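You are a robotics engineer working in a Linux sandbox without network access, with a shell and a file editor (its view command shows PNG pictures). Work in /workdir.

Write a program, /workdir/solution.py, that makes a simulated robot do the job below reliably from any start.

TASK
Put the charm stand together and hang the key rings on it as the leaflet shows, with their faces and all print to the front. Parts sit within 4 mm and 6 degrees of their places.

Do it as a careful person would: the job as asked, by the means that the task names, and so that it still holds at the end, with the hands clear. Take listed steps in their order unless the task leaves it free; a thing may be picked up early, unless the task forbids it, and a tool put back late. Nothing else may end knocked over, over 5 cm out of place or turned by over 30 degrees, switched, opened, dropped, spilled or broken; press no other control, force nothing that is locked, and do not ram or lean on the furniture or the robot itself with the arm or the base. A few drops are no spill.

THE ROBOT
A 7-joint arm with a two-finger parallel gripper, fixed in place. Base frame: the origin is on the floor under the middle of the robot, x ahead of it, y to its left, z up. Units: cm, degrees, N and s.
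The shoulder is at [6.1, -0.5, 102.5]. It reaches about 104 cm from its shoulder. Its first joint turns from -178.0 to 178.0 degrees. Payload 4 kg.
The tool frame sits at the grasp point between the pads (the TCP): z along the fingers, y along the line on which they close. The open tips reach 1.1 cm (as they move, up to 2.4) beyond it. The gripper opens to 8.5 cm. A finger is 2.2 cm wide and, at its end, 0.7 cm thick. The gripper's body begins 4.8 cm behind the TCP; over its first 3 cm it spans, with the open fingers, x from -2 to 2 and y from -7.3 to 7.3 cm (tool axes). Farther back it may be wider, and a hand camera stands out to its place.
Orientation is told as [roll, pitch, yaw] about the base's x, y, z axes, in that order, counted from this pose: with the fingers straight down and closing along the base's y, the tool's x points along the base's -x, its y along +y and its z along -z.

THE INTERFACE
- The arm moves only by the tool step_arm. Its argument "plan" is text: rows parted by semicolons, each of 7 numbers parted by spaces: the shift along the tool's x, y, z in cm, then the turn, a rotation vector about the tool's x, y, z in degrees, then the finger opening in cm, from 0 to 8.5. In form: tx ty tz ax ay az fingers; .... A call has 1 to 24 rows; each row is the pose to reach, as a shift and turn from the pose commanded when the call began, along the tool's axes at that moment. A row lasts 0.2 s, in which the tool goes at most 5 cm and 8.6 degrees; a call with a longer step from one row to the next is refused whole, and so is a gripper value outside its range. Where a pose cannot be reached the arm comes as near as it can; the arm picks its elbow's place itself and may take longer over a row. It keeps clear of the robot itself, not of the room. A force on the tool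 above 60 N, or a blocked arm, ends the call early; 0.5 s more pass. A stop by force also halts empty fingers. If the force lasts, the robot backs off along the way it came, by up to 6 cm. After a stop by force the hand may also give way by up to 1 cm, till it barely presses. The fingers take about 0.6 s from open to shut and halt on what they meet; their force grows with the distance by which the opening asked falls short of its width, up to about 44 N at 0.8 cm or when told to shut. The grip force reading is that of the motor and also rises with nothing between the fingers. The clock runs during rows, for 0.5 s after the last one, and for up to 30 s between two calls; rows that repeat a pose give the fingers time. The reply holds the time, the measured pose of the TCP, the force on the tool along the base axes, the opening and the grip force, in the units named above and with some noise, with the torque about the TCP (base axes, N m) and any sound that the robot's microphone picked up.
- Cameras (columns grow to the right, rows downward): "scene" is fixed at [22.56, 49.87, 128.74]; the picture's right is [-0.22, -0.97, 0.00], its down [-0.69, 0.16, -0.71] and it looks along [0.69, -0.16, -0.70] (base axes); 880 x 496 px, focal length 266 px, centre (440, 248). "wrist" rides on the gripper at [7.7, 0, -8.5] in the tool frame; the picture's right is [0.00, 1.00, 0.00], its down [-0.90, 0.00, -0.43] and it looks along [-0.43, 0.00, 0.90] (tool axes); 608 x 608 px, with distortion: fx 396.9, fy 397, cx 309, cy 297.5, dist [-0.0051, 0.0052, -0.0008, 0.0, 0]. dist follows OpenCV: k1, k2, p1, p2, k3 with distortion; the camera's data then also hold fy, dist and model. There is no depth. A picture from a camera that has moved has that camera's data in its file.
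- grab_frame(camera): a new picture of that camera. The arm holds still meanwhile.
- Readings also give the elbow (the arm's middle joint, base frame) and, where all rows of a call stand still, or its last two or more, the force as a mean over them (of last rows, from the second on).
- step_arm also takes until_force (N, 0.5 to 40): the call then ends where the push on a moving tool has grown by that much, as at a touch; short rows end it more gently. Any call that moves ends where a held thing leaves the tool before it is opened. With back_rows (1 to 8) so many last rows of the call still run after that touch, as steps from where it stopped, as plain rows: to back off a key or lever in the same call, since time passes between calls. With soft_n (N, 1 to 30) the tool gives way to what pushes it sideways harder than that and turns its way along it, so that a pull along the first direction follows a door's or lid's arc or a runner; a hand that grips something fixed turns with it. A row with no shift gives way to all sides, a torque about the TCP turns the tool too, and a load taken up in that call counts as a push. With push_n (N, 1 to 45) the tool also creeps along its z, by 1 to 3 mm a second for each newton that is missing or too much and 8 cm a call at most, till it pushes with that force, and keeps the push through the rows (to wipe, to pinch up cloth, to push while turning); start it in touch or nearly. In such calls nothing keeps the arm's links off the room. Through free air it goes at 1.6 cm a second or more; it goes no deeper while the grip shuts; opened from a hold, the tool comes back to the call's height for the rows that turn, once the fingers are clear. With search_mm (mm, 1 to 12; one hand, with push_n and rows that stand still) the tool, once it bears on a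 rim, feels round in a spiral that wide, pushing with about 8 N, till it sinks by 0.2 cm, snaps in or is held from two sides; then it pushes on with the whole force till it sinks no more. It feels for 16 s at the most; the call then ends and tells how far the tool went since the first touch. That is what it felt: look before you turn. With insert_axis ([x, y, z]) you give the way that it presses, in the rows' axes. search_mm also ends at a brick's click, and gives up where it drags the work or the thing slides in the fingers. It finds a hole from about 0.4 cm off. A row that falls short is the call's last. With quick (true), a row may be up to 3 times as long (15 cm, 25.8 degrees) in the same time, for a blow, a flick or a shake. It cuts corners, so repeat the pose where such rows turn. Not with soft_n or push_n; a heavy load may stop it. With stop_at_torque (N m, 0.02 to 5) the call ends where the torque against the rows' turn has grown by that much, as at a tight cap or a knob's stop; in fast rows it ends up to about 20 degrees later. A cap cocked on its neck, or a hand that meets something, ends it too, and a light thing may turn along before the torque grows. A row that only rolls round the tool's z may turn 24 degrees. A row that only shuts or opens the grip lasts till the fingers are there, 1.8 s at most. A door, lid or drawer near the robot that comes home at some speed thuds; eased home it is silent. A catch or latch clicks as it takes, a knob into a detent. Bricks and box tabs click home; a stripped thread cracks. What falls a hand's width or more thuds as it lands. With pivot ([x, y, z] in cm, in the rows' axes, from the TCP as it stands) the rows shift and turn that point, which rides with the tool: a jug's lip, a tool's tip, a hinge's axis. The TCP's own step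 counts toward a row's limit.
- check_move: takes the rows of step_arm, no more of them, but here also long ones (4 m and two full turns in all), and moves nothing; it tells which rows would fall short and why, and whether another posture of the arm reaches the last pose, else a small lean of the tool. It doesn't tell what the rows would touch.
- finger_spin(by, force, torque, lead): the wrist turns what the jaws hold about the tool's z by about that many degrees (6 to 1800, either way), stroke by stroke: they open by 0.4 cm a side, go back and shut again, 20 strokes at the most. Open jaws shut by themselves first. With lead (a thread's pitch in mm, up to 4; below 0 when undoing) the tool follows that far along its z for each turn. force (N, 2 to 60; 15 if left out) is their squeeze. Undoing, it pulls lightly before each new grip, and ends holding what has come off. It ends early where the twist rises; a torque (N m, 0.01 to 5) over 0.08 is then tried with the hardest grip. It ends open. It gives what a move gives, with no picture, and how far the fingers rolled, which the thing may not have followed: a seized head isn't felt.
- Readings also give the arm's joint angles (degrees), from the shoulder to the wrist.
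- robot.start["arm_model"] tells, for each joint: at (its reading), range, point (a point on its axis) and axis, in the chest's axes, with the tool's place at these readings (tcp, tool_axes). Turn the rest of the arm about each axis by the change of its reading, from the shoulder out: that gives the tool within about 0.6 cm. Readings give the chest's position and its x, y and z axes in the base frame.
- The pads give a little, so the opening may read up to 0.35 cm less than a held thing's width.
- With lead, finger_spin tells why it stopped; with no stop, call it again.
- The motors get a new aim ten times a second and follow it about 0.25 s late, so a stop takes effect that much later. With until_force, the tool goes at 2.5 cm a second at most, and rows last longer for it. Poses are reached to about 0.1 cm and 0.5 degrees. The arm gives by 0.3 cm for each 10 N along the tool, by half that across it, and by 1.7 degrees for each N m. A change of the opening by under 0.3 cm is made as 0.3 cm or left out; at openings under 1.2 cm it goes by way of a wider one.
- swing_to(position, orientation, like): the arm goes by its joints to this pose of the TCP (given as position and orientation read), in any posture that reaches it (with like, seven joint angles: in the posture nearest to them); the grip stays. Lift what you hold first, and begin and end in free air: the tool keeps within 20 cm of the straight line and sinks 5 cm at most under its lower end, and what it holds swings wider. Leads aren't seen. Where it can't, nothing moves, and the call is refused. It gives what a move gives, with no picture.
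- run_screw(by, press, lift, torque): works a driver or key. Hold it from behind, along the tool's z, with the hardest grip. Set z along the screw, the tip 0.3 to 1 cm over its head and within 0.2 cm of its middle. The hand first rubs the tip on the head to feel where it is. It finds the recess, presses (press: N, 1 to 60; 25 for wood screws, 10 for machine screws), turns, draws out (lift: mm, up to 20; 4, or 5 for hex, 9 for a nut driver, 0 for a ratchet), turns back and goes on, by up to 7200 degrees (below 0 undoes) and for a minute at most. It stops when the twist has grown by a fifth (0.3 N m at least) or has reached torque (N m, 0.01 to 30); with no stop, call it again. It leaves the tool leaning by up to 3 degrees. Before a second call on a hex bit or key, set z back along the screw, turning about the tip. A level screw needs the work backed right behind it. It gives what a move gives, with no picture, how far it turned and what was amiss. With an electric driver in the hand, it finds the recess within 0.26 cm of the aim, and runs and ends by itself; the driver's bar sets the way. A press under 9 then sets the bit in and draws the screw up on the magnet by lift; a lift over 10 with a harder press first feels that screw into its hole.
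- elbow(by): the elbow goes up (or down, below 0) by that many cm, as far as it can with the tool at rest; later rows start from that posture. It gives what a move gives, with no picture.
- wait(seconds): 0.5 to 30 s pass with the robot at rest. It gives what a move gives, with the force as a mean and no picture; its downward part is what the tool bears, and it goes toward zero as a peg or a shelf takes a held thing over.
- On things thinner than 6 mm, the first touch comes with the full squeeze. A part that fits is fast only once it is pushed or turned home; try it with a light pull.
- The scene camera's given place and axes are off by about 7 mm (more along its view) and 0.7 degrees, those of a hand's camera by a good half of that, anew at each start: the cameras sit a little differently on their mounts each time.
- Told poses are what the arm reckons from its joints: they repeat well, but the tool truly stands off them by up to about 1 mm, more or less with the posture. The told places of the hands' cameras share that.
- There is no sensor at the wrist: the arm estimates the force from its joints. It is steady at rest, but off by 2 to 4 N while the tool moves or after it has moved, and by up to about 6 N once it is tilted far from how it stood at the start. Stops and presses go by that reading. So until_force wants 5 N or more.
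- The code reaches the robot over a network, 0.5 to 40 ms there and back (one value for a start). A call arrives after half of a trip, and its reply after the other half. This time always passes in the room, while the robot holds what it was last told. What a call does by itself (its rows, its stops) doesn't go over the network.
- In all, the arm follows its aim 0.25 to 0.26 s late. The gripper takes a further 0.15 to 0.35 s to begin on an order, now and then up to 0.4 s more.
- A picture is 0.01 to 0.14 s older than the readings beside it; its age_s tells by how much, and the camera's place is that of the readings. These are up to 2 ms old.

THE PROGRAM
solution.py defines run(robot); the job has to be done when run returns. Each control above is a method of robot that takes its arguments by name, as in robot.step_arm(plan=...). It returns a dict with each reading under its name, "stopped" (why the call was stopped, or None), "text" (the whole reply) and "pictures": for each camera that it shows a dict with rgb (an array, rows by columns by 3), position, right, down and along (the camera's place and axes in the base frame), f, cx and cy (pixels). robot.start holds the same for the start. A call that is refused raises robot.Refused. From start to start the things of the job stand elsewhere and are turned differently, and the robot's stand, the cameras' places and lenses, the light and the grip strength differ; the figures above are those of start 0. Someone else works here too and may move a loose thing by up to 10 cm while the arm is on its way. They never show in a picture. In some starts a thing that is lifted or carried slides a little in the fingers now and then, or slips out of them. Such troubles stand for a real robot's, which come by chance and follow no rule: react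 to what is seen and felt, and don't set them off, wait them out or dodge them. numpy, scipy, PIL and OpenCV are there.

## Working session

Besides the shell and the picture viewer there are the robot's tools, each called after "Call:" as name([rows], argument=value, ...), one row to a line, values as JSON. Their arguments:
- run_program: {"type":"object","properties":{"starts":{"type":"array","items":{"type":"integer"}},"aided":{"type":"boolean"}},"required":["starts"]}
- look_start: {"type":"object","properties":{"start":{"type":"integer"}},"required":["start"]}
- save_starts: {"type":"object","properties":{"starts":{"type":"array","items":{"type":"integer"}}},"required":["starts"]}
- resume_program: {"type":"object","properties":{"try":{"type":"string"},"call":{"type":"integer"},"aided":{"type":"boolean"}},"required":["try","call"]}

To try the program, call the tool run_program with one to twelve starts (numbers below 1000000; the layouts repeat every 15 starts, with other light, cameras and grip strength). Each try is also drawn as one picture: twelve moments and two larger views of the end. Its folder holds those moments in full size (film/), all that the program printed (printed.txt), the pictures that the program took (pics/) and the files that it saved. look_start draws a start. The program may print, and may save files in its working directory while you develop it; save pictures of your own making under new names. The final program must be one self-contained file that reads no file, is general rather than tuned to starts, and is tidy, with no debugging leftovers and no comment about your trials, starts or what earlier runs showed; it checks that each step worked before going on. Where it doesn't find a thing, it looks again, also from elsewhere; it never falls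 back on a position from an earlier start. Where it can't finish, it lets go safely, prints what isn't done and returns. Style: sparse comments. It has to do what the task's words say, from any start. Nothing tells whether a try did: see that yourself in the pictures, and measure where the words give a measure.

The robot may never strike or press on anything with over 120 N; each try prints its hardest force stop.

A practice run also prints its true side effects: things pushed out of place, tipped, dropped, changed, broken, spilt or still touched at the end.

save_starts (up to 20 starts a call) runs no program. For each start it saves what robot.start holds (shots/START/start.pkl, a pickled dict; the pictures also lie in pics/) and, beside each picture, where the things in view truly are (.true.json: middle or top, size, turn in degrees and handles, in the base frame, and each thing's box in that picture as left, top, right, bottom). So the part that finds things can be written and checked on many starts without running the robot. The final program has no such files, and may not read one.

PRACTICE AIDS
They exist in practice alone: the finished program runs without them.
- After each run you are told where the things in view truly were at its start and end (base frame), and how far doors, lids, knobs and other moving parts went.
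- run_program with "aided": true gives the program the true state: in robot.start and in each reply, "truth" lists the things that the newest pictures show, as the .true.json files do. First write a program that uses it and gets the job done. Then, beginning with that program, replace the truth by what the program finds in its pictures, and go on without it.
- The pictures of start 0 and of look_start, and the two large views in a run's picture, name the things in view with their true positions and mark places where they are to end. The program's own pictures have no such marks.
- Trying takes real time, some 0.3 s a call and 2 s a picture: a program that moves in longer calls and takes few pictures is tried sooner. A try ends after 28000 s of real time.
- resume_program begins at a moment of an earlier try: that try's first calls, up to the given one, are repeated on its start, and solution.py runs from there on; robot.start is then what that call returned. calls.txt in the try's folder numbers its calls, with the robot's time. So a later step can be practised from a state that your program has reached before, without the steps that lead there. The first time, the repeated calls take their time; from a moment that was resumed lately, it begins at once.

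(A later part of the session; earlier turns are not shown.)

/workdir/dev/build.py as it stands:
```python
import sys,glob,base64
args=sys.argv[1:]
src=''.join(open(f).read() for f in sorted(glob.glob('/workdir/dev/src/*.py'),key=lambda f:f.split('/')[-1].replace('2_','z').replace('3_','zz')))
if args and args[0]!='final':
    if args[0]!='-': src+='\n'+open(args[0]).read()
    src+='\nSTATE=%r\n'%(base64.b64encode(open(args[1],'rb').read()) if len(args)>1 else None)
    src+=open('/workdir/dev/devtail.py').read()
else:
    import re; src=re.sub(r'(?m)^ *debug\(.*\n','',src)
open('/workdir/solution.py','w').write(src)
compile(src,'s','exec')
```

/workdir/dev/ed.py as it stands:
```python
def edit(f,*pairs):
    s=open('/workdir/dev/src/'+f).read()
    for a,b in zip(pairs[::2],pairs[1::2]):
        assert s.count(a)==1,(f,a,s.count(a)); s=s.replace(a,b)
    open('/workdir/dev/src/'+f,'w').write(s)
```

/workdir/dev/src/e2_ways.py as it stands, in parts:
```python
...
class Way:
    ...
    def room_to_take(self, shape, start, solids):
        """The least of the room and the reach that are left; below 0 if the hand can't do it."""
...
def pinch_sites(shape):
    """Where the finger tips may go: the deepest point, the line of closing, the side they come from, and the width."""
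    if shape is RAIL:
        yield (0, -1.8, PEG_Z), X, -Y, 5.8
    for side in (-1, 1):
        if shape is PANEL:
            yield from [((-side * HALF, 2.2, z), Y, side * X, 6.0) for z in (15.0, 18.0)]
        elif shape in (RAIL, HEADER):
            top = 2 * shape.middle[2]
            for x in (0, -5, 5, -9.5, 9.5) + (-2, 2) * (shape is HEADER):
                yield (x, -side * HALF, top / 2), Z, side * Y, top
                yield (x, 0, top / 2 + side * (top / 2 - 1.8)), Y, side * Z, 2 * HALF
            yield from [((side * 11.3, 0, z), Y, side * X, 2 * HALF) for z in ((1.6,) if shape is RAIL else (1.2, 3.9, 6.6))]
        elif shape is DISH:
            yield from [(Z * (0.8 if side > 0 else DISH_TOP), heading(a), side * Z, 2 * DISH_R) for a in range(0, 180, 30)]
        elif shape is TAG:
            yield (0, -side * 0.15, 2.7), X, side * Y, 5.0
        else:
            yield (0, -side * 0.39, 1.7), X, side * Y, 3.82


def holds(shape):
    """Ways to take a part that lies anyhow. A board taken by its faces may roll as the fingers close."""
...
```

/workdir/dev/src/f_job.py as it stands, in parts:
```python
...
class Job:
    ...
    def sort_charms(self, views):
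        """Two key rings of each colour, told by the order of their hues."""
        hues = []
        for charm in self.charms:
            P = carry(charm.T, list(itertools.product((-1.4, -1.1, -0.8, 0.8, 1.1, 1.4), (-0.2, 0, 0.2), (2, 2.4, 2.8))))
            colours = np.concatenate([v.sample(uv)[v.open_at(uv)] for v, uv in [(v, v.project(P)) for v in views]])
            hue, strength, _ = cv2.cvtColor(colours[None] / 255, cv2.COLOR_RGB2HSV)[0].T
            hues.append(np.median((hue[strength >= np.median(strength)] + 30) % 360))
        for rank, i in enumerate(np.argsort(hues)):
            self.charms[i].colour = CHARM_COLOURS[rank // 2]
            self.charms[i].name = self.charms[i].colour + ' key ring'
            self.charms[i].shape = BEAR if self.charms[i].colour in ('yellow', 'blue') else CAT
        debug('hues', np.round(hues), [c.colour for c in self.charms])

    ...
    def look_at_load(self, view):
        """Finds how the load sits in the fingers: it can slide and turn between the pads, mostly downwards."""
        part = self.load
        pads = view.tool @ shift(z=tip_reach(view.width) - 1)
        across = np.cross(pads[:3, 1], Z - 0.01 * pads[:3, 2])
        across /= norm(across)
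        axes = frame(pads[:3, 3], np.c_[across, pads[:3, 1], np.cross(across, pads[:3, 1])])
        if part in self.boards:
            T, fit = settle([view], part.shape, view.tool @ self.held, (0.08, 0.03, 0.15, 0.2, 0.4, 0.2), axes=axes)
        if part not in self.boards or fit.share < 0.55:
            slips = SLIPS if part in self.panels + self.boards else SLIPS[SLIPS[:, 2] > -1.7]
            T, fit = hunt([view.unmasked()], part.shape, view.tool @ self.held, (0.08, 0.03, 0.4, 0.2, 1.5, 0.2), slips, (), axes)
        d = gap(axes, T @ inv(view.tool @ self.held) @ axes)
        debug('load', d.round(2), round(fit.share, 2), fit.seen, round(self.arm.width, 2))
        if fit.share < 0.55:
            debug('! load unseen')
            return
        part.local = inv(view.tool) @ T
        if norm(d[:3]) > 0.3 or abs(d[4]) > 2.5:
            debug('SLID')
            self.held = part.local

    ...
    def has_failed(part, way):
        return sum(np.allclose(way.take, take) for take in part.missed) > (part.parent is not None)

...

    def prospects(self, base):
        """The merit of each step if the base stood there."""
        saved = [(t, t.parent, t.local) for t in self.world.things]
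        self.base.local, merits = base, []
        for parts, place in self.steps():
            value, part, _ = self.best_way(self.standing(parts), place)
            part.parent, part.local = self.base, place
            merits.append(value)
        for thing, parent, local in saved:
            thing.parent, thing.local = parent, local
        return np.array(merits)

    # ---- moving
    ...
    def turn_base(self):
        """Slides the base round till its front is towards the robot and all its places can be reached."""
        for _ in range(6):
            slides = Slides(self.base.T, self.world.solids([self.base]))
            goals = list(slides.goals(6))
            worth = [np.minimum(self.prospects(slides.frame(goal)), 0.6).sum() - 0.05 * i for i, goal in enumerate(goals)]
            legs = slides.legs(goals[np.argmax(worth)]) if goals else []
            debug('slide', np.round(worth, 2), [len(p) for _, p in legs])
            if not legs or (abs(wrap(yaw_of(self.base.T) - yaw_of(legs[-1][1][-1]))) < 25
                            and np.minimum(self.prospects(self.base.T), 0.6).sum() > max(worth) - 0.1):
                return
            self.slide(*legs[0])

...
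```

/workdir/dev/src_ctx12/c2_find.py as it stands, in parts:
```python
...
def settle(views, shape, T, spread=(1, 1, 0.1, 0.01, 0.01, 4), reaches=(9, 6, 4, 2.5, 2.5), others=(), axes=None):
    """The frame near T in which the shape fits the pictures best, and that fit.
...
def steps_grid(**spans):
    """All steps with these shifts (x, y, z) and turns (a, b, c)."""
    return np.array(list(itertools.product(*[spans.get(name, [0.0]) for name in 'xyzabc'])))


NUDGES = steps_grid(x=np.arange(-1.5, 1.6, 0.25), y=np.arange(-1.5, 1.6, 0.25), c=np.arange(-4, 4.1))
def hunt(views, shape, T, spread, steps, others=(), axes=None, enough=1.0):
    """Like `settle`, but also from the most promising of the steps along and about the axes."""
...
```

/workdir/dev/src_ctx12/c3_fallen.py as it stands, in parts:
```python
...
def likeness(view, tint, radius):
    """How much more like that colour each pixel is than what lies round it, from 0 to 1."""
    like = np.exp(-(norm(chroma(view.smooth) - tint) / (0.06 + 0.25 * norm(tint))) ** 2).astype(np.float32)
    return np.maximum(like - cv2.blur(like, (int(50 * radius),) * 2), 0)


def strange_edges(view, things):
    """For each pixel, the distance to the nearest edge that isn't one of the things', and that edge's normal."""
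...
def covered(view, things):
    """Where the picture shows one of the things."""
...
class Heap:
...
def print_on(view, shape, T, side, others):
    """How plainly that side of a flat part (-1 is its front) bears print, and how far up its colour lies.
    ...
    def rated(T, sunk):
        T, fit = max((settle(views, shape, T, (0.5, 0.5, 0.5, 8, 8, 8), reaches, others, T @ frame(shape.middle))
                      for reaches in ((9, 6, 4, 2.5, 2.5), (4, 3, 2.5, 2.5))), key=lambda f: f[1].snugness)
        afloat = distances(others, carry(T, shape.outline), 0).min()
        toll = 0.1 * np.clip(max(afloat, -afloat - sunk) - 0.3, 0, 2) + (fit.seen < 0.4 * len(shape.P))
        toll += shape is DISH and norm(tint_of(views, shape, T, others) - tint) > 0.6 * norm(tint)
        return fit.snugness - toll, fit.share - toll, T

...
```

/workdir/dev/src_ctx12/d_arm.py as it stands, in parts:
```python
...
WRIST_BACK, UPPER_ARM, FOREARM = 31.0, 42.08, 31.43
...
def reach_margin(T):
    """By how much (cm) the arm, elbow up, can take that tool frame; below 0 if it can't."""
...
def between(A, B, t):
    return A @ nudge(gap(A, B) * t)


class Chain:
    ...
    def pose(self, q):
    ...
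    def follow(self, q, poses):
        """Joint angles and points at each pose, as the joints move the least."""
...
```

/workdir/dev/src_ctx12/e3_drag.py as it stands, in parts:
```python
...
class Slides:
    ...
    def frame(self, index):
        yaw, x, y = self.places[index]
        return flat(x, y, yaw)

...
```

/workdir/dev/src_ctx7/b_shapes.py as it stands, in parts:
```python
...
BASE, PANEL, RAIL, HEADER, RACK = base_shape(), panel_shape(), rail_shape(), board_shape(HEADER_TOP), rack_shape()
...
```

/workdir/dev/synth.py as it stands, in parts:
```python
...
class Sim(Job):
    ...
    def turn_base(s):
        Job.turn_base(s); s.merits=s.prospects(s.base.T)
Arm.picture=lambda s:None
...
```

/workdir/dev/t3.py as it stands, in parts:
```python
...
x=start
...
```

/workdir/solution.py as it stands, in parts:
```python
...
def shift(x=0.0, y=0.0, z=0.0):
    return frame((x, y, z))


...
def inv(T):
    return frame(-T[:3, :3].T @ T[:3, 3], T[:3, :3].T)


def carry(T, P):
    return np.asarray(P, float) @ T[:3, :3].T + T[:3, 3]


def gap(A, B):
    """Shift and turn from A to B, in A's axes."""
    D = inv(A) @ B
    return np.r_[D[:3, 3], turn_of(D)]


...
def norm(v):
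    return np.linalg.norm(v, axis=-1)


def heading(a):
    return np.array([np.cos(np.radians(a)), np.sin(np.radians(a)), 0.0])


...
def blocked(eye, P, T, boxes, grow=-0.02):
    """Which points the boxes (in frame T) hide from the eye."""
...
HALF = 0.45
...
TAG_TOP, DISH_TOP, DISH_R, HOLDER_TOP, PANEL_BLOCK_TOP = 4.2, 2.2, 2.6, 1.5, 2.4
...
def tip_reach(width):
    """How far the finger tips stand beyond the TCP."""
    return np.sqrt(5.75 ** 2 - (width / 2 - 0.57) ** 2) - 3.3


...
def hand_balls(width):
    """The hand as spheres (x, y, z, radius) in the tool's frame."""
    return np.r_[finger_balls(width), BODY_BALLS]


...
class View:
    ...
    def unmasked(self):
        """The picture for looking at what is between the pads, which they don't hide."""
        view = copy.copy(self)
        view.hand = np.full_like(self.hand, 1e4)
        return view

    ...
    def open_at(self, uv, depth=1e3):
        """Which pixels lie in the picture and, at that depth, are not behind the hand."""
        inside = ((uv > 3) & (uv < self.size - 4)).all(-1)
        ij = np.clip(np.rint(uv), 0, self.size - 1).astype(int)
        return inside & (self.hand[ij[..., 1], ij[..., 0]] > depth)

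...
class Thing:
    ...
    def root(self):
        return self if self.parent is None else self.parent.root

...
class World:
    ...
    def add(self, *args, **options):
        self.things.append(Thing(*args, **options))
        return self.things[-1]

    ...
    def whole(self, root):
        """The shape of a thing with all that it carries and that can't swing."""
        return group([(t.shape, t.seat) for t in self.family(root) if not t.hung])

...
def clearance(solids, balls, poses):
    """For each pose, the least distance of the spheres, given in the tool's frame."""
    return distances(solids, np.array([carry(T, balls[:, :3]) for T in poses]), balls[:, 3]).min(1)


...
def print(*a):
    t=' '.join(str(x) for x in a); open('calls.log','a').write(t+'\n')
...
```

```bash
cd /workdir && cat dev/src/c_view.py dev/src/c2_find.py
```

```text
# ---------------------------------------------------------------- pictures

DOWNWARD = np.diag([-1.0, 1.0, -1.0])


def tool_frame(reading):
    R = Rotation.from_euler('xyz', reading['orientation'], degrees=True).as_matrix()
    return frame(reading['position'], R @ DOWNWARD)


class View:
    """A picture with its camera. `mount` is the camera's true frame within its told one."""

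    def __init__(self, pic, tool, width, mount=None):
        u, _, vt = np.linalg.svd(np.array([pic['right'], pic['down'], pic['along']], float).T)
        self.told = frame(pic['position'], u @ vt)
        self.tool, self.width = tool, width
        self.f = np.array([pic['f'], pic.get('fy', pic['f'])])
        self.centre = np.array([pic['cx'], pic['cy']])
        self.dist = np.asarray(pic.get('dist', np.zeros(5)), float)
        self.rgb = np.ascontiguousarray(pic['rgb'][..., :3])
        self.smooth = cv2.GaussianBlur(self.rgb.astype(np.float32), (0, 0), 0.6)
        self.size = np.array(self.rgb.shape[1::-1])
        self.remount(np.eye(4) if mount is None else mount)

    def remount(self, mount):
        self.mount = mount
        self.hand = hand_depth(self)

    def unmasked(self):
        """The picture for looking at what is between the pads, which they don't hide."""
        view = copy.copy(self)
        view.hand = np.full_like(self.hand, 1e4)
        return view

    @property
    def cam(self):
        return self.told @ self.mount

    @property
    def eye(self):
        return self.cam[:3, 3]

    def pixels(self, Q):
        """Pixels of points given in the camera's frame."""
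        z = np.maximum(Q[..., 2], 1e-3)
        x, y = np.clip(Q[..., 0] / z, -3, 3), np.clip(Q[..., 1] / z, -3, 3)
        k1, k2, p1, p2, k3 = self.dist[:5]
        r = np.minimum(x * x + y * y, 2.0)
        g = 1 + r * (k1 + r * (k2 + r * k3))
        uv = np.stack([x * g + 2 * p1 * x * y + p2 * (r + 2 * x * x),
                       y * g + p1 * (r + 2 * y * y) + 2 * p2 * x * y], -1)
        return uv * self.f + self.centre + PIXEL_ORIGIN

    def project(self, P):
        return self.pixels(carry(inv(self.cam), P))

    def open_at(self, uv, depth=1e3):
        """Which pixels lie in the picture and, at that depth, are not behind the hand."""
        inside = ((uv > 3) & (uv < self.size - 4)).all(-1)
        ij = np.clip(np.rint(uv), 0, self.size - 1).astype(int)
        return inside & (self.hand[ij[..., 1], ij[..., 0]] > depth)

    def sample(self, uv, image=None):
        image = self.smooth if image is None else image
        grid = uv.reshape(uv.shape[0], -1, 2).astype(np.float32)
        out = cv2.remap(image, grid[..., 0], grid[..., 1], cv2.INTER_LINEAR, borderMode=cv2.BORDER_REPLICATE)
        return out.reshape(uv.shape[:-1] + image.shape[2:])


def in_sight(view, shape, T, others):
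    """The visible edge samples: their indices, pixels, directions, spacings in pixels and depths."""
    P = carry(T, shape.P)
    uv = view.project(P)
    along = view.project(P + 0.05 * shape.T @ T[:3, :3].T) - uv
    step = norm(along) / 0.05 * shape.pitch
    depth = (P - view.eye) @ view.cam[:3, 2]
    ok = (view.open_at(uv, depth) | shape.on_hand) & (step > 0.4) & (depth > 1)
    for U, boxes in [(T, shape.boxes), *others]:
        if len(boxes) and ok.any():
            ok[ok] = ~blocked(view.eye, P[ok], U, boxes)
    t = along[ok] / norm(along[ok])[:, None]
    return np.flatnonzero(ok), uv[ok], t, step[ok], depth[ok]


def sweep(view, shape, T, moves, others=()):
    """How well the shape lies on the picture's edges after each of the moves, from 0 to 1."""
    i, _, t, step, depth = in_sight(view, shape, T, others)
    if not len(i):
        return np.zeros(len(moves))
    n = t[:, ::-1] * (-1, 1)
    uv = view.project(np.einsum('mab,nb->mna', moves[:, :3, :3], carry(T, shape.P[i])) + moves[:, None, :3, 3])
    uv += n * (shape.R[i] * view.f[0] / depth)[:, None]
    a, b = (np.log(view.sample(uv + 2 * side * n) + 20) for side in (-1, 1))
    contrast = np.abs(a - b).max(2) * view.open_at(uv, depth)
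    weight = np.minimum(step / 2.5, 1) / np.maximum(np.bincount(shape.edge[i])[shape.edge[i]], 3) ** 0.75
    return (contrast / (contrast + 0.12)) @ weight / weight.sum()


def find_edges(view, shape, T, reach, others=()):
    """Looks across each visible edge sample for the picture's edge.

    Gives the samples' indices, the pixels found, the normals, and how plainly each was and could be seen."""
    i, uv, t, step, depth = in_sight(view, shape, T, others)
    if not len(i):
        return i, np.zeros((0, 2)), np.zeros((0, 2)), np.zeros(0), np.zeros(0)
    n = t[:, ::-1] * (-1, 1)
    dark = np.sign(((view.project(carry(T, shape.P[i] + 0.05 * shape.D[i])) - uv) * n).sum(1))
    flank = n * (shape.R[i] * view.f[0] / depth)[:, None]
    uv = uv + flank
    s = np.arange(-reach - 2, reach + 2.01, 0.5)
    grid = uv[:, None, None] + s[:, None, None] * n[:, None, None] + np.array([-1.0, 0, 1])[:, None] * t[:, None, None]
    colour = view.sample(grid).mean(2)
    slope = (colour[:, 2:] - colour[:, :-2]) / (40 + colour[:, 1:-1].mean(2, keepdims=True)) * 100
    light = slope.mean(2)
    strength = np.sqrt(light ** 2 + 4 * ((slope - light[..., None]) ** 2).mean(2))
    strength[light * dark[:, None] > 0] = 0
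    s = s[2:-2]
    a, b, c = strength[:, :-2], strength[:, 1:-1], strength[:, 2:]
    score = np.where((b >= a) & (b > c) & (b > 2.0), np.sqrt(b) / (1 + (s / (0.6 * reach)) ** 2), 0)
    k, row = score.argmax(1), np.arange(len(i))
    a, b, c = a[row, k], b[row, k], c[row, k]
    found = uv + n * (s[k] + 0.25 * (a - c) / np.minimum(a - 2 * b + c, -1e-6))[:, None]
    weight = (score[row, k] > 0) * (view.open_at(found, depth) | shape.on_hand) * np.minimum(b / 6, 1)

    # Parallel edges of the shape that nearly coincide in the picture can't be told apart.
    pairs = KDTree(uv).query_pairs(np.hypot(2.5, step.max()), output_type='ndarray')
    a, b = np.r_[pairs, pairs[:, ::-1]].T
    across, lengthwise = (np.abs(((uv[a] - uv[b]) * axis[a]).sum(1)) for axis in (n, t))
    twin = (across < 2.5) & (lengthwise < step[a]) & (np.abs((t[a] * t[b]).sum(1)) > 0.9)
    twin &= shape.edge[i[a]] != shape.edge[i[b]]
    worth = np.minimum(step / 2.5, 1) * np.where(np.isin(row, a[twin]), 0.15, 1.0)
    return i, found - flank, n, weight * worth, worth


class Fit:
    """Fits parameters x so that shapes lie on the edges of pictures.

    `scene(x)` lists (view, shape, the shape's frame, the camera's frame, others that hide it).
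    `spread` is how far each parameter is expected to lie from zero."""

    def __init__(self, scene, spread, reaches=(6, 4, 2.5, 2), start=None):
        spread = np.asarray(spread, float)
        self.x = np.zeros(len(spread)) if start is None else np.array(start, float)
        for reach in reaches:
            self.matches = [find_edges(v, s, v.cam @ inv(cam) @ T, reach, others)
                            for v, s, T, cam, others in scene(self.x)]
            weight = np.concatenate([m[3] for m in self.matches])
            r = self.misses(scene, self.x)
            J = np.stack([(self.misses(scene, self.x + 1e-3 * e) - r) * 1e3 for e in np.eye(len(spread))], 1)
            d = np.zeros(len(spread))
            for soft in np.geomspace(0.8, 0.22, 6) * reach:
                w = weight / (1 + ((r + J @ d) / soft) ** 2) ** 2
                H = J.T @ (J * w[:, None]) + np.diag(1 / spread ** 2)
                d = -np.linalg.solve(H, J.T @ (w * r) + (self.x / spread ** 2))
            self.x = self.x + d

        # The share of the visible edges that were found in place; a long edge counts little more than a short one.
        worth, slack = [], []
        for (v, s, T, cam, _), (i, *_, plain) in zip(scene(self.x), self.matches):
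            worth.append(plain / np.sqrt(np.maximum(np.bincount(s.edge[i], plain)[s.edge[i]], 3)))
            slack.append(np.clip(0.06 * v.f[0] / norm(carry(T, s.P[i]) - cam[:3, 3]), 1, 2.5))
        worth = np.concatenate(worth)
        worth, miss = worth * (weight > 0) / (worth.sum() + 0.1), np.abs(r + J @ d) / np.concatenate(slack)
        self.seen, self.share, self.snugness = len(miss), worth @ (miss < 1), worth @ (1 / (1 + 4 * miss ** 2))

    def misses(self, scene, x):
        return np.concatenate([((v.pixels(carry(inv(cam) @ T, s.P[i])) - found) * n).sum(1)
                               for (v, s, T, cam, _), (i, found, n, *_) in zip(scene(x), self.matches)])


# ---------------------------------------------------------------- finding things

HUES = {'pink': (310, 365), 'green': (90, 160), 'teal': (158, 200)}


def settle(views, shape, T, spread=(1, 1, 0.1, 0.01, 0.01, 4), reaches=(9, 6, 4, 2.5, 2.5), others=(), axes=None):
    """The frame near T in which the shape fits the pictures best, and that fit.

    `spread` counts along and about `axes`, by default the room's at T's origin."""
    axes = frame(T[:3, 3]) if axes is None else axes
    within = inv(axes) @ T
    fit = Fit(lambda x: [(v, shape, axes @ nudge(x) @ within, v.cam, others) for v in views], spread, reaches)
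    return nudge(gap(np.eye(4), axes @ nudge(fit.x) @ within)), fit


def steps_grid(**spans):
    """All steps with these shifts (x, y, z) and turns (a, b, c)."""
    return np.array(list(itertools.product(*[spans.get(name, [0.0]) for name in 'xyzabc'])))


NUDGES = steps_grid(x=np.arange(-1.5, 1.6, 0.25), y=np.arange(-1.5, 1.6, 0.25), c=np.arange(-4, 4.1))


def hunt(views, shape, T, spread, steps, others=(), axes=None, enough=1.0):
    """Like `settle`, but also from the most promising of the steps along and about the axes."""
    axes = frame(T[:3, 3]) if axes is None else axes
    found = [settle(views, shape, T, spread, (6, 4, 2.5, 2.5), others, axes)]
    if found[0][1].share >= enough:
        return found[0]
    moves = np.tile(np.eye(4), (len(steps), 1, 1))
    moves[:, :3, :3], moves[:, :3, 3] = Rotation.from_rotvec(steps[:, 3:], degrees=True).as_matrix(), steps[:, :3]
    moves = axes @ moves @ inv(axes)
    score = np.concatenate([sum(sweep(v, shape, T, part, others) for v in views)
                            for part in np.array_split(moves, len(moves) * len(shape.P) // 400000 + 1)])
    for _ in range(min(10, len(steps))):
        k = score.argmax()
        score[norm((steps - steps[k]) / (0.25, 0.25, 0.25, 2, 2, 2)) < 1] = 0
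        found.append(settle(views, shape, moves[k] @ T, spread, (6, 4, 2.5, 2.5), others, moves[k] @ axes))

    def worth(U, fit):
        toll = np.abs(gap(axes, U @ inv(T) @ axes)) @ (0.06, 0.06, 0.025, 0.006, 0.006, 0.006)
        return fit.snugness * (fit.seen > 0.4 * found[0][1].seen) - toll

    return max(found, key=lambda f: worth(*f))


def tinted(view, colour):
    """How strongly each pixel has that colour, from 0 to 1."""
    h, s, v = cv2.split(cv2.cvtColor(view.smooth / 255, cv2.COLOR_RGB2HSV))
    lo, hi = HUES[colour]
    return ((h - lo) % 360 <= hi - lo) * (v > 0.08) * np.clip((s - 0.1) / 0.3, 0, 1)


class Plan:
    """Level maps of what pictures show, as seen from above."""

    def __init__(self, views, middle=(56, 18), radius=64, cell=0.3):
        self.views, self.cell = views, cell
        self.size = cv2.getOptimalDFTSize(int(2 * radius / cell))
        self.corner = np.array(middle[:2]) - cell * self.size / 2
        self.grid = self.corner + cell * np.moveaxis(np.mgrid[:self.size, :self.size], 0, -1)
        self.spectra = {}

    def mean(self, z, layer):
        """The mean over the pictures of `layer(view, pixels)` at that height."""
        total, count = 0, 0
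        for v in self.views:
            uv = v.project(np.dstack([self.grid, np.full(self.grid.shape[:2], z)]))
            seen = cv2.erode(v.open_at(uv).astype(np.uint8), np.ones((3, 3)))
            total, count = total + layer(v, uv) * seen, count + seen
        return total / np.maximum(count, 1)

    @staticmethod
    def grain(view, uv):
        """Edges as complex numbers: twice their normal's angle, with a length from 0 to 1."""
        c = np.log(view.sample(uv) + 12)
        c = 2.5 * c - 1.5 * c.mean(2, keepdims=True)
        g = (cv2.Scharr(c, -1, 0, 1) + 1j * cv2.Scharr(c, -1, 1, 0)) / 32
        return (g * g).mean(2) / ((np.abs(g) ** 2).mean(2) + 0.06 ** 2)

    def spectrum(self, z):
        if z not in self.spectra:
            self.spectra[z] = fft.fft2(self.mean(z, self.grain).astype(np.complex64))
        return self.spectra[z]

    def peaks(self, score, count, apart=2.0):
        score, out = score.copy(), []
        for _ in range(count):
            i = np.unravel_index(score.argmax(), score.shape)
            out.append((score[i], self.grid[i]))
            cv2.circle(score, (int(i[1]), int(i[0])), int(apart / self.cell), -9, -1)
        return out

    def guesses(self, shape, rest, yaws, count, where=1.0):
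        """Likely frames of a shape that stands as in `rest`, but shifted and turned, by its upper edges."""
        P, T = carry(rest, shape.P), shape.T @ rest[:3, :3].T
        top = (np.abs(T[:, 2]) < 0.1) & ~blocked(rest[:3, 3] + 1e4 * Z, P + 0.1 * Z, rest, shape.boxes, 0.02)
        P, T = P[top], T[top]
        spot = (P[:, 0] - rest[0, 3] + 1j * (P[:, 1] - rest[1, 3])) / self.cell
        sense = -(T[:, 0] + 1j * T[:, 1]) ** 2
        weight = 1 - 0.5 * (sense * sense.mean().conj()).real
        levels = np.round(P[:, 2] / 0.3) * 0.3
        found = []
        for yaw in yaws:
            spin, total = np.exp(1j * np.radians(yaw)), 0
            for z in np.unique(levels):
                at, kernel = spot[levels == z] * spin, np.zeros((self.size, self.size), np.complex64)
                np.add.at(kernel, (np.rint(at.real).astype(int), np.rint(at.imag).astype(int)),
                          (weight * sense)[levels == z] * spin ** 2)
                total = total + self.spectrum(z) * fft.fft2(kernel).conj()
            score = fft.ifft2(total).real / weight.sum() * where
            found += [(s, frame((*xy, rest[2, 3]), turn(Z * yaw) @ rest[:3, :3])) for s, xy in self.peaks(score, 3)]
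        kept, least = [], max(0.02, 0.4 * max(s for s, _ in found))
        for s, T in sorted(found, key=lambda f: -f[0]):
            if s > least and len(kept) < count and all(norm(gap(T, U)[:3]) > 2 or norm(gap(T, U)[3:]) > 12 for U in kept):
                kept.append(T)
        return kept


def best_fit(views, shape, guesses, least, others=()):
    """The frame that fits best among those near the guesses, or None."""
    fits = [settle(views, shape, T, reaches=(6, 4, 2.5), others=others) for T in guesses]
    fits = [(fit.share, T) for T, fit in fits if fit.seen > 0.2 * len(shape.P) and fit.share > least]
    return settle(views, shape, max(fits, key=lambda f: f[0])[1], others=others)[0] if fits else None


def both_ways(frames):
    return [T @ frame(R=turn(Z * a)) for T in frames for a in (0, 180)]


def lens_shift(views, pads, lens):
    """The shift of the camera from `lens` (its frame on the tool) that puts the pads on their edges."""
    light = [cv2.GaussianBlur(np.log(v.smooth.mean(2) + 20), (0, 0), 1.5) for v in views]
    slope = np.mean([np.clip(np.stack(np.gradient(m)[::-1], -1), -0.08, 0.08) for m in light], 0)
    span = np.arange(-1.4, 1.41, 0.07)
    shifts = np.stack(np.meshgrid(span, span, 1.3 * span[::2]), -1).reshape(-1, 1, 3)
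    view, Q = views[0], carry(inv(lens), pads.P)
    along = view.pixels(carry(inv(lens), pads.P + 0.05 * pads.T)) - view.pixels(Q)
    n = along[:, ::-1] * (-1, 1) / norm(along)[:, None]
    n *= -np.sign(((view.pixels(carry(inv(lens), pads.P + 0.05 * pads.D)) - view.pixels(Q)) * n).sum(1))[:, None]
    weight = n / np.bincount(pads.edge)[pads.edge, None]
    score = [(view.sample(view.pixels(Q - part), slope) * weight).sum((1, 2)) for part in np.array_split(shifts, 20)]
    return shifts[np.concatenate(score).argmax(), 0]


def calibrate(views):
    """Finds how the camera truly sits from the base and the open finger pads.

    Gives the camera's frame within its told one and, unless the base isn't seen, within the true tool frame."""
    pads = pad_shape(views[0].width)
    lens = LENS @ nudge(np.mean([gap(LENS, inv(v.tool) @ v.told) for v in views], 0))

    def scene(base, x):
        T = base @ nudge([x[9], x[10], x[11], 0, 0, x[12]])
        return [item for v in views for item in ((v, pads, v.told @ inv(lens) @ frame(x[6:9]), v.told @ nudge(x), ()),
                                                 (v, BASE, T, v.told @ nudge(x), ()))]

    start = np.r_[lens_shift(views, pads, lens), np.zeros(10)]
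    for v in views:
        v.remount(nudge(start))
    spread = [0.6] * 3 + [0.5] * 3 + [0.02] * 3 + [1, 1, 0.1, 2]
    fits = [Fit(lambda x: scene(T, x), spread, (10, 8, 6, 4, 2.5, 2), start)
            for T in both_ways(Plan(views).guesses(BASE, flat(0, 0, 0), range(0, 180, 2), 2))]
    fit = max(fits, key=lambda f: f.share)
    if fit.share < 0.65:
        return np.eye(4), None
    for v in views:
        v.remount(nudge(fit.x))
    return nudge(fit.x), frame(-fit.x[6:9]) @ lens @ nudge(fit.x)
```

```bash
cd /workdir && cat dev/src/c3_fallen.py; python3 dev/build.py final; awk 'length>120 {print FILENAME": "FNR": "length}' solution.py | wc -l; python3 -m pyflakes solution.py 2>&1 | head
```

```text
# ---------------------------------------------------------------- finding a part that has fallen

DIRECTIONS = np.array([heading(137.5 * i) * np.sqrt(1 - z * z) + Z * z for i, z in enumerate(np.arange(0.5, 48) / 48)])


def filling(shape, count=40):
    """Points inside a shape."""
    rng, bulk = np.random.default_rng(0), shape.boxes[:, 1].prod(1)
    boxes = shape.boxes[rng.choice(len(bulk), count, p=bulk / bulk.sum())]
    return boxes[:, 0] + boxes[:, 1] * rng.uniform(-0.8, 0.8, (count, 3))


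def chroma(rgb):
    c = np.log(rgb + 12)
    return c - c.mean(-1, keepdims=True)


def tint_of(views, shape, T, others):
    """The colour of a part, whatever the shade."""
    P, colours = carry(T, filling(shape, 200)), []
    for view in views:
        uv = view.project(P)
        shown = view.open_at(uv) & ~np.any([blocked(view.eye, P, U, boxes) for U, boxes in others], 0)
        colours.append(chroma(view.sample(uv))[shown])
    return np.median(np.concatenate([*colours, [0 * Z]]), 0)


def likeness(view, tint, radius):
    """How much more like that colour each pixel is than what lies round it, from 0 to 1."""
    like = np.exp(-(norm(chroma(view.smooth) - tint) / (0.06 + 0.25 * norm(tint))) ** 2).astype(np.float32)
    return np.maximum(like - cv2.blur(like, (int(50 * radius),) * 2), 0)


def strange_edges(view, things):
    """For each pixel, the distance to the nearest edge that isn't one of the things', and that edge's normal."""
    light = np.log(cv2.GaussianBlur(view.smooth, (0, 0), 0.8) + 20)
    gx, gy = cv2.Scharr(light, -1, 1, 0) / 32, cv2.Scharr(light, -1, 0, 1) / 32
    edges = cv2.Canny((gx * 1000).astype(np.int16), (gy * 1000).astype(np.int16), 15, 30, L2gradient=True) > 0
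    angle = np.angle(((gx + 1j * gy) ** 2).sum(2)) / 2
    for thing, shape in [(t, shape) for t in things for shape in (t.shape, t.shape.flanks)]:
        _, uv, t, step, _ = in_sight(view, shape, thing.T, [(o.T, o.shape.boxes) for o in things if o is not thing])
        course = np.full(edges.shape, np.nan, np.float32)
        for p, d, length in zip(uv, t, step):
            ends = np.rint([p - d * length / 2, p + d * length / 2]).astype(int).tolist()
            cv2.line(course, *map(tuple, ends), float(np.arctan2(d[1], d[0])), 4)
        edges &= ~(np.abs(np.cos(course - angle)) < 0.3)
    away, (i, j) = ndimage.distance_transform_edt(~edges, return_indices=True)
    return np.dstack([away, np.cos(angle[i, j]), np.sin(angle[i, j])])


def covered(view, things):
    """Where the picture shows one of the things."""
    mask = np.zeros(view.rgb.shape[:2], np.uint8)
    for thing in things:
        for Q in carry(inv(view.cam) @ thing.T, thing.shape.corners):
            if Q[:, 2].min() > 1:
                cv2.fillConvexPoly(mask, cv2.convexHull(np.rint(view.pixels(Q)).astype(np.int32)), 1)
    return mask > 0


class Heap:
    """A block of space over the table, with the signs of a part in it: edges in each direction, and its colour."""

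    def __init__(self, views, shape, tint, middle, things):
        self.shape, self.inside, self.radius = shape, filling(shape, 50), shape.radius
        self.cell = cell = 0.25 + 0.013 * self.radius
        self.rim, self.wide, self.high = int(self.radius / cell) + 2, int((22 + self.radius) / cell), int(4 / cell)
        self.size = self.wide + 2 * self.rim
        self.levels = self.high + int(min(2 * self.radius, 13) / cell) + 2
        self.corner = np.r_[middle[:2] - cell * self.size / 2, TABLE]
        self.above = np.mean([v.eye - middle for v in views], 0)
        grid = self.corner + cell * np.mgrid[:self.size, :self.size, :1].reshape(3, -1).T
        maps = [np.dstack([strange_edges(v, things), np.minimum(likeness(v, tint, self.radius), 1 - 0.7 * covered(v, things))])
                for v in views]
        self.signs = np.zeros((len(DIRECTIONS) + 1, self.levels, len(grid)), np.int16)
        for level in range(self.levels):
            P = grid + Z * (level * cell + 1e-3)
            signs = np.prod([self.evidence(P, *seen) for seen in zip(views, maps)], 0) ** (1 / len(views))
            signs[-1, distances([(t.T, t.shape.boxes) for t in things], P, 0) < -0.1] = -1
            self.signs[:, level] = 100 * signs
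        lengths = np.bincount(shape.edge)[shape.edge]
        self.order = np.argsort(np.random.default_rng(0).exponential(size=len(lengths)) * lengths ** 0.4)[:200]
        self.shown = np.array([~blocked(100 * d, shape.P[self.order], np.eye(4), shape.boxes, -0.08)
                               for d in np.r_[DIRECTIONS, -DIRECTIONS]])
        self.outline = shape.outline - shape.middle

    def evidence(self, P, view, maps):
        """What one picture tells of each sign at these points."""
        uv = view.project(P)
        column, row = np.clip(np.rint(uv), 0, view.size - 1).astype(int).T
        away, nx, ny, like = maps[row, column].T
        plane = np.cross(P - view.eye, np.c_[-ny, nx] @ view.cam[:3, :2].T)
        miss = away * norm(P - view.eye) / view.f[0] / (1.3 * self.cell)
        edges = np.exp(-miss ** 2 - (DIRECTIONS @ plane.T / norm(plane) / 0.35) ** 2)
        return 0.2 + np.where(view.open_at(uv), np.r_[edges, [like]], 0.3)

    def place(self, R):
        """How well the part fits where it fits best when turned like that, and its frame there."""
        shape, turned = self.shape, self.outline @ R[2]
        if np.ptp(turned) / self.cell > self.levels - self.high - 2:
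            return 0, frame()
        i = self.order[self.shown[(np.r_[DIRECTIONS, -DIRECTIONS] @ (self.above @ R)).argmax()]][:70]
        kinds = np.r_[np.abs(shape.T[i] @ R.T @ DIRECTIONS.T).argmax(1), np.full(len(self.inside), -1)]
        P = (np.r_[shape.P[i], self.inside] - shape.middle) @ R.T - Z * turned.min()
        x, y, z = np.maximum(np.rint(P / self.cell) + (self.rim, self.rim, 0), 0).astype(int).T
        total = np.zeros((self.high, self.wide * self.size), np.int16)
        for kind, level, at in zip(kinds.tolist(), z.tolist(), (x * self.size + y).tolist()):
            total += self.signs[kind, level:level + self.high, at:at + total.shape[1]]
        total = total.reshape(self.high, self.wide, -1)[..., :self.wide]
        z, x, y = np.unravel_index(total.argmax(), total.shape)
        p = self.corner + self.cell * np.array([x + self.rim, y + self.rim, z]) - Z * turned.min()
        return total[z, x, y] / len(kinds), frame(p, R) @ frame(-shape.middle)

    def guesses(self, count):
        """Likely frames of the part; attitudes in which it lies low are tried the most."""
        rng = np.random.default_rng(0)
        turns = Rotation.from_quat(rng.normal(size=(60000, 4))).as_matrix()
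        height = -(turns[:, 2] @ self.outline[ConvexHull(self.outline).vertices].T).min(1)
        odds = np.exp(-(height - height.min()) / 1.2) + 0.01
        turns = turns[rng.choice(len(turns), int(400 * self.radius) + 1000, False, odds / odds.sum())]
        extent, found = np.ptp(self.outline, axis=0), []
        play = 100 / (extent.sum() - extent)
        for kept, scale in ((40, 1.2), (25, 0.8), (count, 0.5), (count, 0)):
            ranked, found = sorted(found + [self.place(R) for R in turns], key=lambda f: -f[0]), []
            for score, T in ranked[:1500]:
                if len(found) < kept and all(norm(misfit(self.shape, U, T) / np.r_[1, 1, 1, 2 * play]) > 1 for _, U in found):
                    found.append((score, T))
            turns = [T[:3, :3] @ turn(rng.normal(size=3) * play * scale) for _, T in found for _ in range(30)]
        return [T for _, T in found]


def print_on(view, shape, T, side, others):
    """How plainly that side of a flat part (-1 is its front) bears print, and how far up its colour lies.

    Both are 0 where the picture doesn't tell."""
    centre, half = shape.boxes[shape.boxes[:, 1].prod(1).argmax()]
    x, z = np.meshgrid(*[np.arange(-0.7 * h, 0.7 * h, 0.1) for h in half[::2]])
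    P = carry(T, centre + np.dstack([x, 0 * x + side * half[1], z]))
    uv, eye = view.project(P), carry(inv(T), view.eye) - centre
    shown = view.open_at(uv) & ~np.any([blocked(view.eye, P.reshape(-1, 3), *o, 0.2) for o in others], 0).reshape(x.shape)
    if side * eye[1] < 0.3 * norm(eye) or shown.mean() < 0.5:
        return np.zeros(2)
    ink, tint = np.log(view.sample(uv) + 20).mean(2) * (1 if shape is HEADER else -1), chroma(view.sample(uv))
    marks = np.percentile(cv2.morphologyEx(ink, cv2.MORPH_TOPHAT, np.ones((7, 7)))[shown], 98)
    odd = norm(tint - np.median(tint[shown], 0)) * shown
    return np.array([np.clip(marks - 0.18, -0.1, 0.1), (odd * z).mean() / half[2]])


def right_way_round(views, shape, T, others, hint):
    """Of the frames in which a flat part's outline is the same, the one that agrees with its print or pegs."""
    if shape in (PANEL, DISH):
        return T
    flips = (0 * Z, Z) if shape in (CAT, BEAR) else (0 * Z, Z, X, Y)
    frames = [T @ frame(Z * shape.middle, turn(180 * axis)) @ frame(-Z * shape.middle) for axis in flips]

    def agreement(U):
        details = {RAIL: (RAIL, RAIL_PEGS), HEADER: (HEADER,)}.get(shape, ())
        edges = [find_edges(v, detail, U, 2.5, others) for v in views for detail in details]
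        front, back = (sum(print_on(v, shape, U, side, others) for v in views) * (shape is not RAIL) for side in (-1, 1))
        debug('  flip', round(sum((seen - 0.8 * due).sum() for *_, seen, due in edges)), round(front[0] - back[0], 2))
        return (sum((seen - 0.8 * due).sum() for *_, seen, due in edges) / 100
                + front[0] - back[0] + front[1] * (shape is TAG) - 1e-4 * norm(gap(hint, U)[3:]))

    return max(frames, key=agreement)


def register(views, sites):
    """Turns each camera a little and slides the sites (shape, frame, others) till all agree; gives their frames."""
    count = 2 * len(views)

    def unpack(x):
        return ([frame(R=turn((*angles, 0))) for angles in x[:count].reshape(-1, 2)],
                [T @ flat(*step, 0) for (_, T, _), step in zip(sites, x[count:].reshape(-1, 3))])

    def scene(x):
        turns, frames = unpack(x)
        return [(view, shape, T, view.cam @ R, others)
                for view, R in zip(views, turns) for (shape, _, others), T in zip(sites, frames)]

    fit = Fit(scene, [0.1] * count + [0.4, 0.4, 1.5] * len(sites), (9, 6, 4, 2.5, 2.5))
    debug('  reg', fit.x.round(2), round(fit.share, 2))
    turns, frames = unpack(fit.x * (fit.share > 0.5))
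    for view, R in zip(views, turns):
        view.remount(view.mount @ R)
    return frames


def find_fallen(views, shape, tint, middle, things, hints):
    """The frame of a part that lies somewhere about `middle`, perhaps as in one of the hints; or None."""
    others = [(t.T, t.shape.boxes) for t in things]

    def rated(T, sunk):
        T, fit = max((settle(views, shape, T, (0.5, 0.5, 0.5, 8, 8, 8), reaches, others, T @ frame(shape.middle))
                      for reaches in ((9, 6, 4, 2.5, 2.5), (4, 3, 2.5, 2.5))), key=lambda f: f[1].snugness)
        afloat = distances(others, carry(T, shape.outline), 0).min()
        toll = 0.1 * np.clip(max(afloat, -afloat - sunk) - 0.3, 0, 2) + (fit.seen < 0.4 * len(shape.P))
        toll += shape is DISH and norm(tint_of(views, shape, T, others) - tint) > 0.6 * norm(tint)
        return fit.snugness - toll, fit.share - toll, T

    found = [rated(hunt(views, shape, T, (0.4, 0.4, 0.4, 3, 3, 3), NUDGES, others, frame(carry(T, shape.middle)), 0.85)[0], 2)
             for T in hints]
    if max(share for _, share, _ in found) < 0.85:
        heap = Heap(views, shape, tint, middle, things)
        found += [rated(T, 0.3) for T in heap.guesses(16)]
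        R = max(found, key=lambda f: f[0])[2][:3, :3]
        found += [rated(heap.place(R @ turn(X * roll))[1], 0.3) for roll in range(0, 360, 15)]
    _, share, T = max(found, key=lambda f: f[0])
    debug('fallen', np.round(sorted(f[0] for f in found)[::-1][:5], 2), round(share, 2))
    _, turned_share, T = rated(right_way_round(views, shape, T, others, hints[0]), 0.3)
    return T if max(share, turned_share) > 0.7 else None
18
python3.13: No module named pyflakes
```

```bash
cd /workdir && for f in dev/src/*.py; do awk -v f=$(basename $f) 'length>120 && !/^ *debug\(/ {print f":"FNR": "$0}' $f; done
```

```text
c2_find.py:116:             if s > least and len(kept) < count and all(norm(gap(T, U)[:3]) > 2 or norm(gap(T, U)[3:]) > 12 for U in kept):
c3_fallen.py:75:         maps = [np.dstack([strange_edges(v, things), np.minimum(likeness(v, tint, self.radius), 1 - 0.7 * covered(v, things))])
c3_fallen.py:128:                 if len(found) < kept and all(norm(misfit(self.shape, U, T) / np.r_[1, 1, 1, 2 * play]) > 1 for _, U in found):
c3_fallen.py:142:     shown = view.open_at(uv) & ~np.any([blocked(view.eye, P.reshape(-1, 3), *o, 0.2) for o in others], 0).reshape(x.shape)
c3_fallen.py:161:         front, back = (sum(print_on(v, shape, U, side, others) for v in views) * (shape is not RAIL) for side in (-1, 1))
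c3_fallen.py:202:     found = [rated(hunt(views, shape, T, (0.4, 0.4, 0.4, 3, 3, 3), NUDGES, others, frame(carry(T, shape.middle)), 0.85)[0], 2)
d_arm.py:76:             found.append(self.follow(q, [between(self.pose(q)[0], T, min(t, 1)) for t in np.arange(0.1, 1.4, 0.1)])[0][-1])
d_arm.py:130:             self.aimed = between(aimed, self.told, resting * (0.3 if norm(d[:3]) < 0.15 and norm(d[3:]) < 0.55 else 0.9))
e2_ways.py:157:             yield from [((side * 11.3, 0, z), Y, side * X, 2 * HALF) for z in ((1.6,) if shape is RAIL else (1.2, 3.9, 6.6))]
e2_ways.py:159:             yield from [(Z * (0.8 if side > 0 else DISH_TOP), heading(a), side * Z, 2 * DISH_R) for a in range(0, 180, 30)]
e3_drag.py:64:         balls = [(0, y, z, r) for z, side, r in ((0.5, 1.8, 1.2), (-3, 3.5, 1.8), (-6.5, 5, 2.1)) for y in (-side, side)]
f_job.py:10: MISFITS = steps_grid(x=np.arange(-0.6, 0.7, 0.2), y=np.arange(-0.6, 0.7, 0.2), z=np.arange(0, 1.7, 0.2), b=(-4, -2, 0, 2, 4))
f_job.py:61:             P = carry(charm.T, list(itertools.product((-1.4, -1.1, -0.8, 0.8, 1.1, 1.4), (-0.2, 0, 0.2), (2, 2.4, 2.8))))
f_job.py:90:             if reach_margin(T) > 1 and carry(T, -WRIST_BACK * Z)[0] > 0 and clearance(solids, hand_balls(8.5), [T])[0] > 3:
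f_job.py:196:             T, fit = hunt([view], self.world.whole(root), root.T, (0.7, 0.7, 0.1, 0.1, 0.1, 2), NUDGES, others, axes, 0.58)
f_job.py:232:             T, fit = hunt([view.unmasked()], part.shape, view.tool @ self.held, (0.08, 0.03, 0.4, 0.2, 1.5, 0.2), slips, (), axes)
f_job.py:278:         takes = [(way, way.room_to_take(shape, part.T, solids)) for way in holds(shape) if not self.has_failed(part, way)]
f_job.py:369:             worth = [np.minimum(self.prospects(slides.frame(goal)), 0.6).sum() - 0.05 * i for i, goal in enumerate(goals)]
```

```bash
cd /workdir/dev && python3 - <<'E'
from ed import edit
edit('c2_find.py',"""            if s > least and len(kept) < count and all(norm(gap(T, U)[:3]) > 2 or norm(gap(T, U)[3:]) > 12 for U in kept):
                kept.append(T)
""","""            if s > least and len(kept) < count:
                if all(norm(gap(T, U)[:3]) > 2 or norm(gap(T, U)[3:]) > 12 for U in kept):
                    kept.append(T)
""")
edit('c3_fallen.py',"""        maps = [np.dstack([strange_edges(v, things), np.minimum(likeness(v, tint, self.radius), 1 - 0.7 * covered(v, things))])
                for v in views]
""","""        colours = [np.minimum(likeness(v, tint, self.radius), 1 - 0.7 * covered(v, things)) for v in views]
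        maps = [np.dstack([strange_edges(v, things), colour]) for v, colour in zip(views, colours)]
""","""        play = 100 / (extent.sum() - extent)
""","""        play = 100 / (extent.sum() - extent)
        apart = np.r_[1, 1, 1, 2 * play]
""","/ np.r_[1, 1, 1, 2 * play]) > 1","/ apart) > 1",
"""    shown = view.open_at(uv) & ~np.any([blocked(view.eye, P.reshape(-1, 3), *o, 0.2) for o in others], 0).reshape(x.shape)
""","""    hidden = np.any([blocked(view.eye, P.reshape(-1, 3), *o, 0.2) for o in others], 0)
    shown = view.open_at(uv) & ~hidden.reshape(x.shape)
""","""        front, back = (sum(print_on(v, shape, U, side, others) for v in views) * (shape is not RAIL) for side in (-1, 1))
""","""        front, back = (sum(print_on(v, shape, U, side, others) for v in views) * (shape is not RAIL)
                       for side in (-1, 1))
""","""    found = [rated(hunt(views, shape, T, (0.4, 0.4, 0.4, 3, 3, 3), NUDGES, others, frame(carry(T, shape.middle)), 0.85)[0], 2)
             for T in hints]
""","""    hunted = [hunt(views, shape, T, (0.4, 0.4, 0.4, 3, 3, 3), NUDGES, others, frame(carry(T, shape.middle)), 0.85)
              for T in hints]
    found = [rated(T, 2) for T, _ in hunted]
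""")
edit('d_arm.py',"""            found.append(self.follow(q, [between(self.pose(q)[0], T, min(t, 1)) for t in np.arange(0.1, 1.4, 0.1)])[0][-1])
""","""            path = [between(self.pose(q)[0], T, min(t, 1)) for t in np.arange(0.1, 1.4, 0.1)]
            found.append(self.follow(q, path)[0][-1])
""","""            self.aimed = between(aimed, self.told, resting * (0.3 if norm(d[:3]) < 0.15 and norm(d[3:]) < 0.55 else 0.9))
""","""            gain = 0.3 if norm(d[:3]) < 0.15 and norm(d[3:]) < 0.55 else 0.9
            self.aimed = between(aimed, self.told, resting * gain)
""")
edit('e2_ways.py',"""            yield from [((side * 11.3, 0, z), Y, side * X, 2 * HALF) for z in ((1.6,) if shape is RAIL else (1.2, 3.9, 6.6))]
""","""            for z in (1.6,) if shape is RAIL else (1.2, 3.9, 6.6):
                yield (side * 11.3, 0, z), Y, side * X, 2 * HALF
""","""            yield from [(Z * (0.8 if side > 0 else DISH_TOP), heading(a), side * Z, 2 * DISH_R) for a in range(0, 180, 30)]
""","""            for a in range(0, 180, 30):
                yield Z * (0.8 if side > 0 else DISH_TOP), heading(a), side * Z, 2 * DISH_R
""","""            yield from [((-side * HALF, 2.2, z), Y, side * X, 6.0) for z in (15.0, 18.0)]
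""","""            for z in (15.0, 18.0):
                yield (-side * HALF, 2.2, z), Y, side * X, 6.0
""")
edit('e3_drag.py',"""        balls = [(0, y, z, r) for z, side, r in ((0.5, 1.8, 1.2), (-3, 3.5, 1.8), (-6.5, 5, 2.1)) for y in (-side, side)]
""","""        balls = [(0, side * y, z, r) for y, z, r in ((1.8, 0.5, 1.2), (3.5, -3, 1.8), (5, -6.5, 2.1))
                 for side in (-1, 1)]
""")
edit('f_job.py',"""z=np.arange(0, 1.7, 0.2), b=(-4, -2, 0, 2, 4))
""","""z=np.arange(0, 1.7, 0.2),
                     b=(-4, -2, 0, 2, 4))
""","""        hues = []
        for charm in self.charms:
            P = carry(charm.T, list(itertools.product((-1.4, -1.1, -0.8, 0.8, 1.1, 1.4), (-0.2, 0, 0.2), (2, 2.4, 2.8))))
""","""        hues, brow = [], steps_grid(x=(-1.4, -1.1, -0.8, 0.8, 1.1, 1.4), y=(-0.2, 0, 0.2), z=(2, 2.4, 2.8))[:, :3]
        for charm in self.charms:
            P = carry(charm.T, brow)
""","""            if reach_margin(T) > 1 and carry(T, -WRIST_BACK * Z)[0] > 0 and clearance(solids, hand_balls(8.5), [T])[0] > 3:
""","""            reachable = reach_margin(T) > 1 and carry(T, -WRIST_BACK * Z)[0] > 0
            if reachable and clearance(solids, hand_balls(8.5), [T])[0] > 3:
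""","""            T, fit = hunt([view], self.world.whole(root), root.T, (0.7, 0.7, 0.1, 0.1, 0.1, 2), NUDGES, others, axes, 0.58)
""","""            shape = self.world.whole(root)
            T, fit = hunt([view], shape, root.T, (0.7, 0.7, 0.1, 0.1, 0.1, 2), NUDGES, others, axes, 0.58)
""","""        part = self.load
        pads = view.tool @ shift(z=tip_reach(view.width) - 1)
""","""        part, expected = self.load, view.tool @ self.held
        pads = view.tool @ shift(z=tip_reach(view.width) - 1)
""","settle([view], part.shape, view.tool @ self.held, ","settle([view], part.shape, expected, ",
"hunt([view.unmasked()], part.shape, view.tool @ self.held, ","hunt([view.unmasked()], part.shape, expected, ",
"T @ inv(view.tool @ self.held) @ axes","T @ inv(expected) @ axes",
"""        takes = [(way, way.room_to_take(shape, part.T, solids)) for way in holds(shape) if not self.has_failed(part, way)]
""","""        takes = [(way, way.room_to_take(shape, part.T, solids)) for way in holds(shape)
                 if not self.has_failed(part, way)]
""","""            worth = [np.minimum(self.prospects(slides.frame(goal)), 0.6).sum() - 0.05 * i for i, goal in enumerate(goals)]
""","""            worth = [self.prospect(slides.frame(goal)) - 0.05 * i for i, goal in enumerate(goals)]
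""","np.minimum(self.prospects(self.base.T), 0.6).sum() > max(worth)","self.prospect(self.base.T) > max(worth)",
'''    def prospects(self, base):
        """The merit of each step if the base stood there."""''','''    def prospect(self, base):
        """How well all the steps could be done if the base stood there."""''',
"        return np.array(merits)\n","        return np.minimum(merits, 0.6).sum()\n")
E
sed -i 's/s.merits=s.prospects(s.base.T)/s.merits=np.array([1.])/' synth.py
cd .. && python3 dev/build.py final; awk 'length>120' solution.py; grep -n "debug\|TODO\|XXX\|start [0-9]" solution.py; wc solution.py
python3 - <<'E'
import ast,re
src=open('/workdir/solution.py').read(); t=ast.parse(src)
names=set()
for n in ast.walk(t):
    if isinstance(n,(ast.FunctionDef,ast.ClassDef)): names.add(n.name)
    if isinstance(n,ast.Name) and isinstance(n.ctx,ast.Store): names.add(n.id)
    if isinstance(n,ast.Attribute) and isinstance(n.ctx,ast.Store): names.add(n.attr)
print([n for n in names if len(re.findall(r'\b%s\b'%n,src))<2])
for f in ast.walk(t):
    if isinstance(f,ast.FunctionDef):
        st={n.id for n in ast.walk(f) if isinstance(n,ast.Name) and isinstance(n.ctx,ast.Store)}|{a.arg for a in f.args.args}
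        ld={n.id for n in ast.walk(f) if isinstance(n,ast.Name) and isinstance(n.ctx,ast.Load)}
        if st-ld-{'_','self'}: print(f.name,st-ld-{'_','self'})
E
```

```text
  2257  13971 107324 solution.py
['pots']
hang {'part'}
```

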